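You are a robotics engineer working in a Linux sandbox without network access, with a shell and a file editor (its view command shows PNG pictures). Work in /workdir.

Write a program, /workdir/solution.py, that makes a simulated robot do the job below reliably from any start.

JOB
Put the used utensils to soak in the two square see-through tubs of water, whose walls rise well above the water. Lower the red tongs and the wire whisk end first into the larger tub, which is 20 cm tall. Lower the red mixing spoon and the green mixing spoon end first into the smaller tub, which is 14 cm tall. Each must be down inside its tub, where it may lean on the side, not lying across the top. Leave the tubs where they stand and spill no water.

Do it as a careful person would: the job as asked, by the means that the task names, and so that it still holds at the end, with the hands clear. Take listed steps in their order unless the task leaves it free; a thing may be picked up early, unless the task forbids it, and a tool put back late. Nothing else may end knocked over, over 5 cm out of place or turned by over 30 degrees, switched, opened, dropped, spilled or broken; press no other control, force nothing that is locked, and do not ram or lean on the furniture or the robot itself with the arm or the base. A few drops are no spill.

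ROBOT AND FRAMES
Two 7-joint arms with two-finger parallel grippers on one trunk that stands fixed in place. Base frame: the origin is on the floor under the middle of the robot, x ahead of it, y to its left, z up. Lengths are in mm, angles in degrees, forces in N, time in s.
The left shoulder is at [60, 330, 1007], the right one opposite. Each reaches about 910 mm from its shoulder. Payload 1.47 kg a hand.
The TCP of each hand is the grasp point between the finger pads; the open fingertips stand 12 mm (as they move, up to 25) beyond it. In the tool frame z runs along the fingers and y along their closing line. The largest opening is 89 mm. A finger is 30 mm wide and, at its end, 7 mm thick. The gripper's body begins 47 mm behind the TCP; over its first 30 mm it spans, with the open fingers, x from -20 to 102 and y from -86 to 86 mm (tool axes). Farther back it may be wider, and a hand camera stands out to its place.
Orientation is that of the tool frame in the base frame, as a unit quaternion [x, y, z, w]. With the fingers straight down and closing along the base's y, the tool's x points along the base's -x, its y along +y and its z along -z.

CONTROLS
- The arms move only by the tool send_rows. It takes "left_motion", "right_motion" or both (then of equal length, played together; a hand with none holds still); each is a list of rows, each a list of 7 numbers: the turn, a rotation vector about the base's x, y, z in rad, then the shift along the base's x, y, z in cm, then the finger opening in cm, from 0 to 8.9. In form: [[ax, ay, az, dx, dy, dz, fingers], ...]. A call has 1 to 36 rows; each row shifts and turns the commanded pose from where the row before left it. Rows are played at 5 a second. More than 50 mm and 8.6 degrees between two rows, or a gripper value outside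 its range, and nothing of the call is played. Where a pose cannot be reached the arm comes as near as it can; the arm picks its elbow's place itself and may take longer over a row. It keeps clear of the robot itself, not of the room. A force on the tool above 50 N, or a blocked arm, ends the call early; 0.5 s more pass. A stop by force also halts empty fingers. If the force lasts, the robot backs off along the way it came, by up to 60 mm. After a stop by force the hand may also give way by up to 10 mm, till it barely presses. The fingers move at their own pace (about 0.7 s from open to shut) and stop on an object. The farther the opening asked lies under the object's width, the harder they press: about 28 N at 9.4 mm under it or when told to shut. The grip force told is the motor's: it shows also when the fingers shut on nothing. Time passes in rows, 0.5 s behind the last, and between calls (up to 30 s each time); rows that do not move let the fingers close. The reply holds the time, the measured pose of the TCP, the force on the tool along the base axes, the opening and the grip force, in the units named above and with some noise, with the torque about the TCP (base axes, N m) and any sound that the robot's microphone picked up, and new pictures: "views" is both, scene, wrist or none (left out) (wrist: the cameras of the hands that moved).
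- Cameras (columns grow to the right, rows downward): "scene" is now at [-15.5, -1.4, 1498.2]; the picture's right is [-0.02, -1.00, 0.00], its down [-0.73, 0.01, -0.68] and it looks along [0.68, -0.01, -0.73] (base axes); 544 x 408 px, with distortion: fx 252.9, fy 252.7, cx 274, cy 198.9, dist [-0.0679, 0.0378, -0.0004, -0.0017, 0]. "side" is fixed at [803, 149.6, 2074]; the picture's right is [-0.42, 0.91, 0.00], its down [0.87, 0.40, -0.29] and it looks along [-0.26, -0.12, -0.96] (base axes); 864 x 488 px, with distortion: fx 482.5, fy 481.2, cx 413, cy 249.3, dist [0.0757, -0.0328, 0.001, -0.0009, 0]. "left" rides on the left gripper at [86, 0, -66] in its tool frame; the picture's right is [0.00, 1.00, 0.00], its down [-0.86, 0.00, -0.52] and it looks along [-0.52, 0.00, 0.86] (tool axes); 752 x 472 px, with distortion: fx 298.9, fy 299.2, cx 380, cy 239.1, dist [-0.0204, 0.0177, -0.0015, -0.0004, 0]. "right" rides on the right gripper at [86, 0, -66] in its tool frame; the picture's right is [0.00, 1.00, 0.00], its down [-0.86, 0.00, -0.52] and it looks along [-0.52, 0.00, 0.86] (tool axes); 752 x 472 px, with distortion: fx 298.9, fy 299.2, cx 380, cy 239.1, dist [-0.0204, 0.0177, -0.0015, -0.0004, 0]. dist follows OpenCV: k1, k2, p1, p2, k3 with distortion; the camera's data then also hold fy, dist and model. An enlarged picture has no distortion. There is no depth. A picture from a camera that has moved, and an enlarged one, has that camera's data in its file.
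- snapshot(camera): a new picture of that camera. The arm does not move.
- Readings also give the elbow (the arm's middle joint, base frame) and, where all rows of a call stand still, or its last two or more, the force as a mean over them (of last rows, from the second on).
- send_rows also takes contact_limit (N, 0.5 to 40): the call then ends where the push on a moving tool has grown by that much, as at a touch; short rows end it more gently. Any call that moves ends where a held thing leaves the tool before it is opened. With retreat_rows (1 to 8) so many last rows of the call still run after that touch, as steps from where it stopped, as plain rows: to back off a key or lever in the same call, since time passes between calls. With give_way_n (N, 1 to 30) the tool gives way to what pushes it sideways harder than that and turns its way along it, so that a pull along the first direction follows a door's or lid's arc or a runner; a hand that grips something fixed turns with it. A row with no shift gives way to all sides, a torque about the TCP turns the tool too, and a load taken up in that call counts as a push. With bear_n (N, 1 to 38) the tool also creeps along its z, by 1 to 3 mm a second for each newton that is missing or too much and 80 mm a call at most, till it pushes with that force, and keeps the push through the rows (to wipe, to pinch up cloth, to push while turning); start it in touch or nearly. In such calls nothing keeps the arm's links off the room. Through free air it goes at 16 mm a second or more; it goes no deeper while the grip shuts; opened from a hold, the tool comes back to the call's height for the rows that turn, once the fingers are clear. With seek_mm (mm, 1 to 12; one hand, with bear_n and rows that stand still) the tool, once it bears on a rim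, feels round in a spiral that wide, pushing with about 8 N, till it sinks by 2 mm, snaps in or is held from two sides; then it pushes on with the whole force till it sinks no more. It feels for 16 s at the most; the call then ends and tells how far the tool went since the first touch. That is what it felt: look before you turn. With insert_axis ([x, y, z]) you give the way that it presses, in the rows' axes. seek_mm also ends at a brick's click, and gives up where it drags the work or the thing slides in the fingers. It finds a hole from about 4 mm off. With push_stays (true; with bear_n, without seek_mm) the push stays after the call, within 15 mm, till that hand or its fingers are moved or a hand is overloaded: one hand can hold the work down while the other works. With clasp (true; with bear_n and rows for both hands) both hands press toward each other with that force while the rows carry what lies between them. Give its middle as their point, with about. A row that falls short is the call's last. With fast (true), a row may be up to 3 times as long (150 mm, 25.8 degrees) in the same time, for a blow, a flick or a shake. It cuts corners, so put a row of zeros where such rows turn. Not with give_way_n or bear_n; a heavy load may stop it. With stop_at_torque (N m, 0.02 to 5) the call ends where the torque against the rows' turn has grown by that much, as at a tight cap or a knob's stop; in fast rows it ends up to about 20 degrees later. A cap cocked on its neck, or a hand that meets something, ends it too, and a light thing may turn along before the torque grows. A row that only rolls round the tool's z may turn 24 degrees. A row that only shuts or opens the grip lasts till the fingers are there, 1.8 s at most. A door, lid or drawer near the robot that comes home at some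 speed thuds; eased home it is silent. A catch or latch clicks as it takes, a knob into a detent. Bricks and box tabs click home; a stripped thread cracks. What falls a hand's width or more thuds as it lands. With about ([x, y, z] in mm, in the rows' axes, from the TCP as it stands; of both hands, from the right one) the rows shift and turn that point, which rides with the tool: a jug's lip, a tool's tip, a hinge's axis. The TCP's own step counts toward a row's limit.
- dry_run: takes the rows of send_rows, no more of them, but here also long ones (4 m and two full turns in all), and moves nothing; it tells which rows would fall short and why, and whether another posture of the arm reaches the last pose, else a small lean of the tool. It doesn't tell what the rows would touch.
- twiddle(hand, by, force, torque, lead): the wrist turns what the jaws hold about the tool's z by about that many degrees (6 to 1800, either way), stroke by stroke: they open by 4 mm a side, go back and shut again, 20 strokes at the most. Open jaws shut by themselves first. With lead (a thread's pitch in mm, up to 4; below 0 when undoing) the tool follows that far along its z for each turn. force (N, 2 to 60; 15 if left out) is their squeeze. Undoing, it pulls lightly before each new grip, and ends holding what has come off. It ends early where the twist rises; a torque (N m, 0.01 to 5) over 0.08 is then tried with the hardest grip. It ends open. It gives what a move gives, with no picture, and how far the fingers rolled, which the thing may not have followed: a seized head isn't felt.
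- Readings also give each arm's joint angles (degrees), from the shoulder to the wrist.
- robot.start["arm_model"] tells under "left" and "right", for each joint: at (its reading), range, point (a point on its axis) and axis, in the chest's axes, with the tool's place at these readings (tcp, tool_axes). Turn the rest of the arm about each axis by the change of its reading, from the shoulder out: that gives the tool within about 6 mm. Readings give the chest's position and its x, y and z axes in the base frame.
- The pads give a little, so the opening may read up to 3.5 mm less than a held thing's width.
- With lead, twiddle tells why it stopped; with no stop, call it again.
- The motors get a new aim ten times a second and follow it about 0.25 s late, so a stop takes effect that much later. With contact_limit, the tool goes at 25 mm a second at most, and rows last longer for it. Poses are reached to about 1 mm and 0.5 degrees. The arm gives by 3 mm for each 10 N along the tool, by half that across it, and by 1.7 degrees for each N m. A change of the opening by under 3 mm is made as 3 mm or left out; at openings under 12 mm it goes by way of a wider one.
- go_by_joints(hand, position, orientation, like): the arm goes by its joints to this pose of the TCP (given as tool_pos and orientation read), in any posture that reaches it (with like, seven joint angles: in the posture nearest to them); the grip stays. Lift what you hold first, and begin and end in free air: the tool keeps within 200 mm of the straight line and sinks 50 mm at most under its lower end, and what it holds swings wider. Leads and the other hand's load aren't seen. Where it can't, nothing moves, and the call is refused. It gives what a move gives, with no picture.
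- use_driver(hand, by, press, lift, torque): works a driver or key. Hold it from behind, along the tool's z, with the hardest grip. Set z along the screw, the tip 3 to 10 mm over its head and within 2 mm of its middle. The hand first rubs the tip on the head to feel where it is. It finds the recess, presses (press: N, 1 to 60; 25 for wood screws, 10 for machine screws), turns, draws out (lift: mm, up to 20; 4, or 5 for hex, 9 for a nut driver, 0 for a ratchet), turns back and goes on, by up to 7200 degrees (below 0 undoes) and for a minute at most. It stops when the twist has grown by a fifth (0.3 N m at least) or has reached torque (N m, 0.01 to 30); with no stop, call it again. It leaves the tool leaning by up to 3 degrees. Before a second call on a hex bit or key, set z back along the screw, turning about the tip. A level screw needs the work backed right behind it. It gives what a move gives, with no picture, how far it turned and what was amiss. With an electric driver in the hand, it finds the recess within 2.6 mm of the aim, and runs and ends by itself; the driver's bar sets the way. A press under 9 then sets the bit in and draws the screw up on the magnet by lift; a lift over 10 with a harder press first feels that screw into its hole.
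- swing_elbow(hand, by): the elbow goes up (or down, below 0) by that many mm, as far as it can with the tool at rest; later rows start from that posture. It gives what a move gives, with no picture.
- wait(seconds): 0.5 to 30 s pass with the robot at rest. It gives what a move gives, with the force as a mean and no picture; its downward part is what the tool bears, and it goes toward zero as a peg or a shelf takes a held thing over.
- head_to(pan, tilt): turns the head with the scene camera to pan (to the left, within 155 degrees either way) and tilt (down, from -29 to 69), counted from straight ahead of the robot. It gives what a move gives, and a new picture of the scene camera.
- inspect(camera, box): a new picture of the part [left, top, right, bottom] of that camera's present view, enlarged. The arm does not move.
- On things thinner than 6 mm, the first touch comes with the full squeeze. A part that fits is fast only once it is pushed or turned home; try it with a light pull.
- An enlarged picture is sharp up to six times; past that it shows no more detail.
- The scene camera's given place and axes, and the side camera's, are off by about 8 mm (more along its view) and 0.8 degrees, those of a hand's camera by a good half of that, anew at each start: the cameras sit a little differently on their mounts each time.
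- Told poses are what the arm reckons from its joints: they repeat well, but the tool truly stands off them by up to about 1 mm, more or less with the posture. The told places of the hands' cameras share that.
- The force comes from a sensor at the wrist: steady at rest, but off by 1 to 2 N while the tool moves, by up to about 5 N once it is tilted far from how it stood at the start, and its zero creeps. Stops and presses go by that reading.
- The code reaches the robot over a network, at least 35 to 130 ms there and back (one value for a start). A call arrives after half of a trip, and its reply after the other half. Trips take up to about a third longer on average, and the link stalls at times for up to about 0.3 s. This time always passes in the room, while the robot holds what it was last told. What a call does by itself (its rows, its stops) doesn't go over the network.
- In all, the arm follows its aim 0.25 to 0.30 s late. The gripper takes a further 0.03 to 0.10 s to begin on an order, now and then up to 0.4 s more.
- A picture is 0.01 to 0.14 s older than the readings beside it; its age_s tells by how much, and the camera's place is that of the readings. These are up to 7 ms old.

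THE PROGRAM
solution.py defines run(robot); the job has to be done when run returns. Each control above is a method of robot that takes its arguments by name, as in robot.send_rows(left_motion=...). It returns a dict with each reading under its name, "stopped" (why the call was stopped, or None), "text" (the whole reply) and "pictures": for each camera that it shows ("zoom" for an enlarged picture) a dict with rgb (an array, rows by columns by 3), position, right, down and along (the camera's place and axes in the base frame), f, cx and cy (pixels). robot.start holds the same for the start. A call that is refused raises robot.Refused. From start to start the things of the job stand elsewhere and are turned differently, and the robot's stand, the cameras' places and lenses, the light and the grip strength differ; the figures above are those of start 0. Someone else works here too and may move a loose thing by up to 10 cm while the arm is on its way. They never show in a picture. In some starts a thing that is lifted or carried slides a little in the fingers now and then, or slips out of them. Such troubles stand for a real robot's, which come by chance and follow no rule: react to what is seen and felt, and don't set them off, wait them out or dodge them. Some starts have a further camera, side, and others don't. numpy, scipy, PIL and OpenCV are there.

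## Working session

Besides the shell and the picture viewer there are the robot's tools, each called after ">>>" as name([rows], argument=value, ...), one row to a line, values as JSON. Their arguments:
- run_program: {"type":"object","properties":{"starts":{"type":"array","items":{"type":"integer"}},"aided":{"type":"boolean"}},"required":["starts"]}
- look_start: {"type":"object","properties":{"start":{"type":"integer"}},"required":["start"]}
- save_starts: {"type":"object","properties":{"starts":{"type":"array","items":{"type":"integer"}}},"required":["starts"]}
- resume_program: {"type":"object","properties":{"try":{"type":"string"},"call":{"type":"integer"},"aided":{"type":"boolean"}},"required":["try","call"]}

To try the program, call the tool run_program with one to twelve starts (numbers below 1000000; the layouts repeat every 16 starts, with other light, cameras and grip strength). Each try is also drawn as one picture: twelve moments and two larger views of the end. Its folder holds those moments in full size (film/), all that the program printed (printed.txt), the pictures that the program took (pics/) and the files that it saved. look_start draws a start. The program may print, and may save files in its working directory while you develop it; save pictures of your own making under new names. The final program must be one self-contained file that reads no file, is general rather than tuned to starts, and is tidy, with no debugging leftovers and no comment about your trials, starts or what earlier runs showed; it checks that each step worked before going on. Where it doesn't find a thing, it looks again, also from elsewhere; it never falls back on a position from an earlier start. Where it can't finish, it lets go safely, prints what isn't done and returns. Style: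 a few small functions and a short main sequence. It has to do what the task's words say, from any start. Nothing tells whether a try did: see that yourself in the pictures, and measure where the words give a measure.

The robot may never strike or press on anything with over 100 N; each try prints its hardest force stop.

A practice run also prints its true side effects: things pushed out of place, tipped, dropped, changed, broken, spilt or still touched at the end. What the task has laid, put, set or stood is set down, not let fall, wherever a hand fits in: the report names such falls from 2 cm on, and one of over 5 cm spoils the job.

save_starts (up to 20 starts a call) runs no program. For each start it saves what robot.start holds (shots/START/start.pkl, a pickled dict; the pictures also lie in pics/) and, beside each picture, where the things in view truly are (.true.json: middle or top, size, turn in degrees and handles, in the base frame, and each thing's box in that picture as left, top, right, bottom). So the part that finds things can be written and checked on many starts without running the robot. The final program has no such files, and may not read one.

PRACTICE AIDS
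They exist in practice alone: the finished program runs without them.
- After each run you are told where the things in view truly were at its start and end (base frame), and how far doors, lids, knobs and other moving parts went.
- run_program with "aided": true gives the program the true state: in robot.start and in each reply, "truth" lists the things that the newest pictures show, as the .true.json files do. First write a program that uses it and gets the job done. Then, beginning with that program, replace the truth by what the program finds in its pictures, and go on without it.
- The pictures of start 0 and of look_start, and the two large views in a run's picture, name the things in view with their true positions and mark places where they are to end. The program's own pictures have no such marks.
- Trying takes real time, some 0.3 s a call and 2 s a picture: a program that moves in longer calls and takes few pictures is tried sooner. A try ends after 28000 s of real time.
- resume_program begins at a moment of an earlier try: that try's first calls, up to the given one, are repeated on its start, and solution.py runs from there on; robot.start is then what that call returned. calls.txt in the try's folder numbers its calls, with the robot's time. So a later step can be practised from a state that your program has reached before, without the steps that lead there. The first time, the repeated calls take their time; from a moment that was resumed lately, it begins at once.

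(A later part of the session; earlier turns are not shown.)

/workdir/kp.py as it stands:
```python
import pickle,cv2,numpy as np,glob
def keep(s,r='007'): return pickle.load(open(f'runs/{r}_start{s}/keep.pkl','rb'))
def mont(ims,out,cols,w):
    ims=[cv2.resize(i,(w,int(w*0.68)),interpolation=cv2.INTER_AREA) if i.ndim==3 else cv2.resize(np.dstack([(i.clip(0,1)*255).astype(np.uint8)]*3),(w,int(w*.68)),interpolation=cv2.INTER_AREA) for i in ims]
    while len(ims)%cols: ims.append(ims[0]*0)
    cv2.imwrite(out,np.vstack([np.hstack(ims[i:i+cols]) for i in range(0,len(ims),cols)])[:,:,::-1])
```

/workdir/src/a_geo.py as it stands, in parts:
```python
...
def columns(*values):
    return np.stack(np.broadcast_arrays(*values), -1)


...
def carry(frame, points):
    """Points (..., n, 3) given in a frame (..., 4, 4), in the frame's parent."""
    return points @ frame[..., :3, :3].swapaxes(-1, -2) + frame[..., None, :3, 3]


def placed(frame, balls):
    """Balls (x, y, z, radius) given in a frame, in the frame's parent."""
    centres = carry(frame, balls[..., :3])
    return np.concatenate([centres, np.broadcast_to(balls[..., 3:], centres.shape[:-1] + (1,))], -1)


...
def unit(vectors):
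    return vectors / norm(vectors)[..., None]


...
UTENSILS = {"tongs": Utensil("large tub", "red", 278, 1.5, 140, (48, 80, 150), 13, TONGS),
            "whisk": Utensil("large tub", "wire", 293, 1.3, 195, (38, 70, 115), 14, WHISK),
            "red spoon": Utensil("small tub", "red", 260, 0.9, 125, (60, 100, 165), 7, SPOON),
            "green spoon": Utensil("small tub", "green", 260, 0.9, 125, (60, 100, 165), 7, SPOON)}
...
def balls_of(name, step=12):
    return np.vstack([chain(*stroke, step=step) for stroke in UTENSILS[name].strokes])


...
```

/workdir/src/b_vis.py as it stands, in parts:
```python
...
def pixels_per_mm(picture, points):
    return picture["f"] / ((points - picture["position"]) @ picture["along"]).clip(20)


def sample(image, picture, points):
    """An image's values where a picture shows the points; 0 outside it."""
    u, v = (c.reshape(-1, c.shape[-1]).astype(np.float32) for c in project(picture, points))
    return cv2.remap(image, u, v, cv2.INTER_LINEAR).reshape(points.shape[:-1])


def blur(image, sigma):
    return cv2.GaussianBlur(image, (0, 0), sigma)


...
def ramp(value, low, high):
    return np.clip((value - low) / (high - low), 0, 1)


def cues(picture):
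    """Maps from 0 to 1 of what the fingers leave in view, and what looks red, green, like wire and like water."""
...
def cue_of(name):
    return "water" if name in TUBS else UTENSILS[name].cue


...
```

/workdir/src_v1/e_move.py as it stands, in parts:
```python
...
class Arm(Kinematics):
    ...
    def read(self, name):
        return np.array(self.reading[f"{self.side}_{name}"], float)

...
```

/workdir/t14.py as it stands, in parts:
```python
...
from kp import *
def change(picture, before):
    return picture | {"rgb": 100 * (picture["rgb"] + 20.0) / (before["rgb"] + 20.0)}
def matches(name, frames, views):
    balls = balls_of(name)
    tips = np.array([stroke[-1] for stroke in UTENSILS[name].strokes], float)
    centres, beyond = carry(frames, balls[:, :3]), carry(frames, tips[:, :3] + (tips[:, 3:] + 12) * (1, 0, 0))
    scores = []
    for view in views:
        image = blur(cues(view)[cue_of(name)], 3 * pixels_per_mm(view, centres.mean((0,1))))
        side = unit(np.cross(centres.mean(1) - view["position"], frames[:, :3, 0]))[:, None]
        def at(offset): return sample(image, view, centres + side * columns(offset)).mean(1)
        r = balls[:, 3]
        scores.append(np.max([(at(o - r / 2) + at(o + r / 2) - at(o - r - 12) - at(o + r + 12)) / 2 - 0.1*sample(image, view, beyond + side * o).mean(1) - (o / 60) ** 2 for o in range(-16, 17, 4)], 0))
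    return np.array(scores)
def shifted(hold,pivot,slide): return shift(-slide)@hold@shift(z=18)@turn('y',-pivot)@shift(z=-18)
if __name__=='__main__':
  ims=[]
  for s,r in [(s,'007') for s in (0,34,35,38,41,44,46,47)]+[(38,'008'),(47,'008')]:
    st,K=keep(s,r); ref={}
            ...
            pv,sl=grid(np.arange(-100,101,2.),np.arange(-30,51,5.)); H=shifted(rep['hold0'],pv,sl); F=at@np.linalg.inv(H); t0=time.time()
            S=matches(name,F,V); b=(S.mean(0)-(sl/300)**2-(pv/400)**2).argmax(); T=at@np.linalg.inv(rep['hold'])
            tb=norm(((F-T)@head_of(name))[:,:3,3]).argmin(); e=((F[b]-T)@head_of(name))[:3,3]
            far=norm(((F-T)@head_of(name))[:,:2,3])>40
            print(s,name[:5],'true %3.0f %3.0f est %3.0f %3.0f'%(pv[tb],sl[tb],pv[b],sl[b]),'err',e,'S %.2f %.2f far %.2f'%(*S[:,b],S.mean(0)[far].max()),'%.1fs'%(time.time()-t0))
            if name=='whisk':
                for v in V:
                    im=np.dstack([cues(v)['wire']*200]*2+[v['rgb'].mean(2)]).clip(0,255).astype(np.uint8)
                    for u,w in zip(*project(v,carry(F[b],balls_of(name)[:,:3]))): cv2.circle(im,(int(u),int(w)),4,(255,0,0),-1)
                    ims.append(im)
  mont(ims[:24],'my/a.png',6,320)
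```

View /workdir/my/a.png

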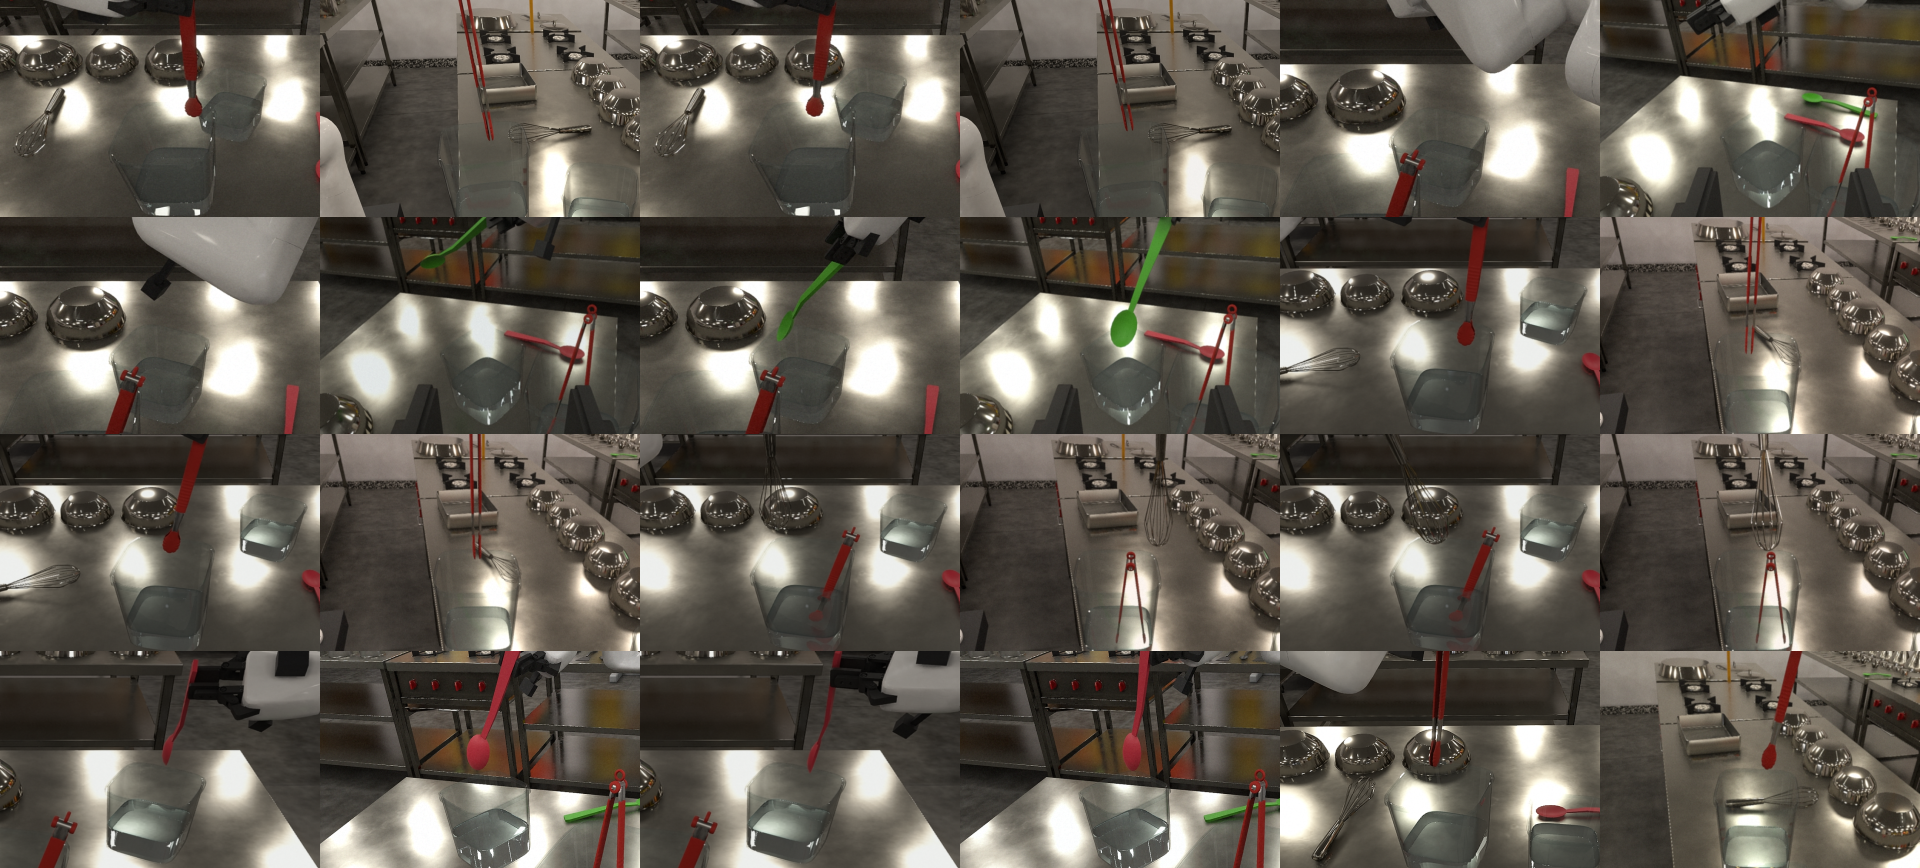

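```bash
cd /workdir && python3 - <<'E'
s=open('t14.py').read()
s=s.replace('''def change(picture, before):
    return picture | {"rgb": 100 * (picture["rgb"] + 20.0) / (before["rgb"] + 20.0)}''','''def change(picture, before):
    ratio = picture | {"rgb": 100 * (picture["rgb"] + 20.0) / (before["rgb"] + 20.0)}
    return picture | {"cues": cues(ratio) | {cue: (cues(picture)[cue] - cues(before)[cue]).clip(0) for cue in ("red", "green")}}''')
s=s.replace("+[(38,'008'),(47,'008')]","").replace("0.1*sample","0.2*sample").replace("if name=='whisk':","if name in('whisk','tongs') and not K[i-1][0].endswith('hover zoom'):").replace("cues(v)['wire']","cues(v)[cue_of(name)]")
open('t14.py','w').write(s)
E
python3 t14.py
```

```text
0 tongs true   8   0 est   6  25 err [-10.   1. -21.] S 0.07 0.59 far 0.15 0.3s
0 tongs true   8   0 est   6  25 err [-10.   2. -21.] S 0.07 0.59 far 0.16 0.3s
0 red s true -24   0 est -24   0 err [ 1. -0. -1.] S 0.39 0.56 far 0.39 0.2s
0 red s true -24   0 est -24  -5 err [-1. -1.  4.] S 0.44 0.54 far 0.41 0.1s
34 tongs true  10   0 est  10  15 err [  1.   0. -14.] S 0.48 0.01 far 0.13 0.3s
34 tongs true  12   5 est  10 -25 err [-2. -0. 31.] S 0.54 -0.00 far 0.14 0.3s
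34 green true -94  15 est -88   5 err [-16.  15.  -9.] S 0.00 0.51 far 0.22 0.2s
34 green true -98  15 est -90  20 err [-2. 28.  7.] S 0.49 0.75 far 0.55 0.1s
35 tongs true   8   5 est   8  10 err [-0. -1. -4.] S 0.47 0.02 far 0.09 0.4s
35 tongs true   8   5 est   8  10 err [ 0. -1. -3.] S 0.53 0.01 far 0.10 0.3s
35 whisk true  38   5 est  30   5 err [-28. -10.  -3.] S 0.56 0.55 far 0.50 0.2s
35 whisk true  38   5 est  34  10 err [-10.  -9.  -4.] S 0.55 0.51 far 0.49 0.2s
35 red s true  -6   0 est  -2   5 err [ -0. -17.  -5.] S 0.25 0.71 far 0.35 0.2s
35 red s true  -8   0 est  -2   5 err [ -5. -17.  -7.] S 0.25 0.62 far 0.27 0.1s
38 tongs true   2   0 est  10  10 err [ 15. -21. -11.] S 0.26 0.23 far 0.19 0.3s
38 tongs true   4   0 est  10  10 err [ 16. -18. -10.] S 0.23 0.25 far 0.17 0.3s
38 green true   6   0 est   0 -10 err [-9. -2. 15.] S 0.54 0.39 far 0.37 0.2s
38 green true   6   0 est  -2 -15 err [-13.  -5.  22.] S 0.55 0.38 far 0.38 0.2s
41 tongs true   0   0 est   2  15 err [  3.   0. -16.] S 0.15 0.49 far 0.14 0.3s
41 green true   0   0 est   2   5 err [ 2.  0. -6.] S 0.66 0.67 far 0.49 0.2s
44 tongs true  -8   0 est -12  25 err [ 17. -10. -21.] S 0.19 0.28 far 0.19 0.3s
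44 tongs true  -6   5 est -12  25 err [ 18. -14. -18.] S 0.18 0.28 far 0.18 0.3s
44 red s true   6  -5 est   0 -10 err [-13.  -5.  10.] S 0.57 0.27 far 0.36 0.2s
44 red s true   6  -5 est   0 -10 err [-15.  -5.   9.] S 0.54 0.26 far 0.35 0.1s
44 green true  18   0 est  18  10 err [ 7.  1. -9.] S 0.04 0.68 far 0.30 0.1s
44 green true  18   0 est  18   5 err [ 3.  1. -5.] S 0.24 0.71 far 0.38 0.1s
46 tongs true  14   0 est  14  15 err [ -2.   1. -13.] S 0.13 0.53 far 0.19 0.3s
46 whisk true  48   5 est  46  25 err [ -7.  -9. -20.] S 0.63 0.50 far 0.46 0.2s
46 whisk true  52   0 est  46  25 err [-17.   2. -26.] S 0.65 0.50 far 0.38 0.2s
46 green true   0   0 est  -2   0 err [ 1. -7.  2.] S 0.23 0.81 far 0.35 0.1s
47 tongs true   0   0 est   0  25 err [ -7.  -2. -24.] S 0.05 0.41 far 0.14 0.3s
47 whisk true  32   5 est  30  20 err [ -9.  12. -14.] S 0.74 0.69 far 0.52 0.2s
47 red s true -16   5 est -14  10 err [-1. -5. -6.] S 0.38 0.58 far 0.30 0.2s
47 red s true -16   5 est -14   5 err [-2. -6. -0.] S 0.43 0.59 far 0.35 0.2s
47 green true   0   0 est   2  10 err [ 0.  3. -9.] S 0.65 0.44 far 0.39 0.2s
```

View /workdir/my/a.png

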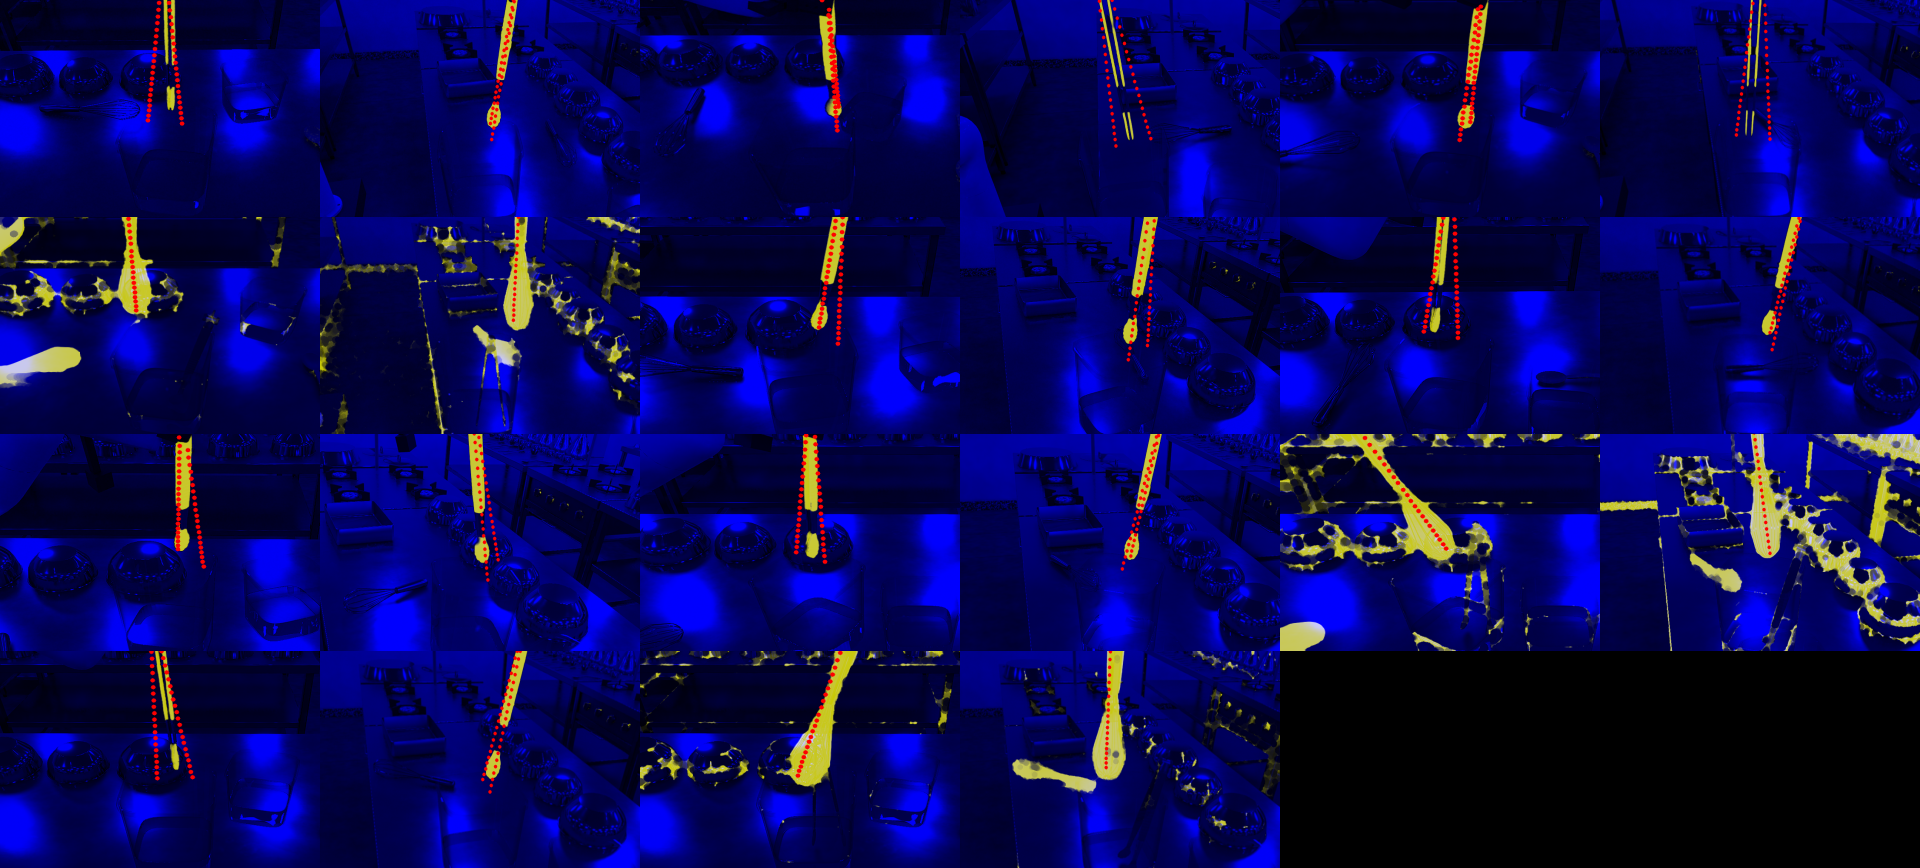

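```bash
cd /workdir && python3 - <<'E'
s=open('t14.py').read()
a=s.index('def matches'); b=s.index('def shifted')
s=s[:a]+'''def matches(name, balls, views, counted=1):
    scores = []
    for view in views:
        centres, radii = balls[..., :3], balls[..., 3:].clip(6)
        image = blur(cues(view)[cue_of(name)], 3 * pixels_per_mm(view, centres.mean((0, 1))))
        side = unit(np.cross(centres.mean(1) - view["position"], centres[:, -1] - centres[:, 0]))[:, None]
        def across(o):
            inner, outer = (sum(sample(image, view, centres + side * (o + sign * r)) for sign in (-1, 1)) for r in (radii / 2, radii + 12))
            return (((inner - outer) / 2 - 0.15) * counted).mean(1) - (o / 70) ** 2
        scores.append(np.max([across(o) for o in range(-16, 17, 4)], 0))
    return np.array(scores)
def line(name):
    balls=balls_of(name); balls=balls[balls[:,0].argsort()]; x=np.arange(0,UTENSILS[name].length,6.)
    return columns(x,0,np.interp(x,balls[:,0],balls[:,2]),np.interp(x,balls[:,0],balls[:,3]))
'''+s[b:]
s=s.replace("S=matches(name,F,V)","B=line(name); S=matches(name,placed(F,B),V,ramp(B[:,0]-rep['hold0'][0,3]+sl[:,None],20,40))").replace("carry(F[b],balls_of(name)[:,:3])","carry(F[b],B[::2,:3])").replace("if name in('whisk','tongs') and not","if not").replace("mont(ims[:24],'my/a.png',6,320)","mont(ims[:40],'my/a.png',8,240)")
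s=s.replace("print(s,name[:5],","if not K[i-1][0].endswith('hover zoom'): print(s,name[:5],")
open('t14.py','w').write(s)
E
python3 t14.py
```

```text
0 tongs true   8   0 est   6  10 err [-7.  1. -6.] S 0.21 0.47 far 0.17 0.3s
0 red s true -24   0 est -24 -10 err [-2. -2.  9.] S 0.40 0.46 far 0.34 0.3s
34 tongs true  10   0 est  10   5 err [ 0. -0. -4.] S 0.42 0.12 far 0.11 0.3s
34 green true -94  15 est -88   0 err [-21.  16.  -7.] S -0.12 0.42 far 0.13 0.3s
35 tongs true   8   5 est   8   0 err [ 0. -2.  6.] S 0.44 0.03 far 0.04 0.3s
35 whisk true  38   5 est  34   0 err [-13.  -5.   3.] S 0.55 0.53 far 0.47 0.4s
35 red s true  -6   0 est  -6   5 err [ 2. -3. -5.] S 0.14 0.49 far 0.18 0.3s
38 tongs true   2   0 est   4   0 err [ 2. -4.  1.] S 0.41 0.46 far 0.14 0.4s
38 green true   6   0 est   0 -10 err [-9. -2. 15.] S 0.39 0.24 far 0.20 0.3s
41 tongs true   0   0 est   0   5 err [-2.  1. -4.] S 0.37 0.43 far 0.21 0.3s
41 green true   0   0 est   2   0 err [ 3. -2. -2.] S 0.55 0.52 far 0.37 0.3s
44 tongs true  -8   0 est  -8  10 err [ 2.  1. -9.] S 0.43 0.45 far 0.13 0.3s
44 red s true   6  -5 est   0 -10 err [-13.  -5.  10.] S 0.44 0.20 far 0.20 0.3s
44 green true  18   0 est  18   0 err [ 2. -1. -0.] S -0.08 0.56 far 0.20 0.3s
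46 tongs true  14   0 est  16  15 err [  4.  -3. -15.] S 0.47 0.44 far 0.15 0.3s
46 whisk true  48   5 est  46  15 err [ -8.  -5. -11.] S 0.56 0.45 far 0.40 0.3s
46 green true   0   0 est  -4   5 err [  2. -14.  -0.] S 0.06 0.45 far 0.17 0.3s
47 tongs true   0   0 est   0   5 err [-2. -0. -5.] S 0.27 0.46 far 0.15 0.3s
47 whisk true  32   5 est  32  15 err [ -2.   5. -10.] S 0.67 0.60 far 0.44 0.3s
47 red s true -16   5 est -14   5 err [-2. -4. -1.] S 0.28 0.43 far 0.18 0.3s
47 green true   0   0 est   2   5 err [ 2.  2. -5.] S 0.52 0.32 far 0.26 0.3s
```

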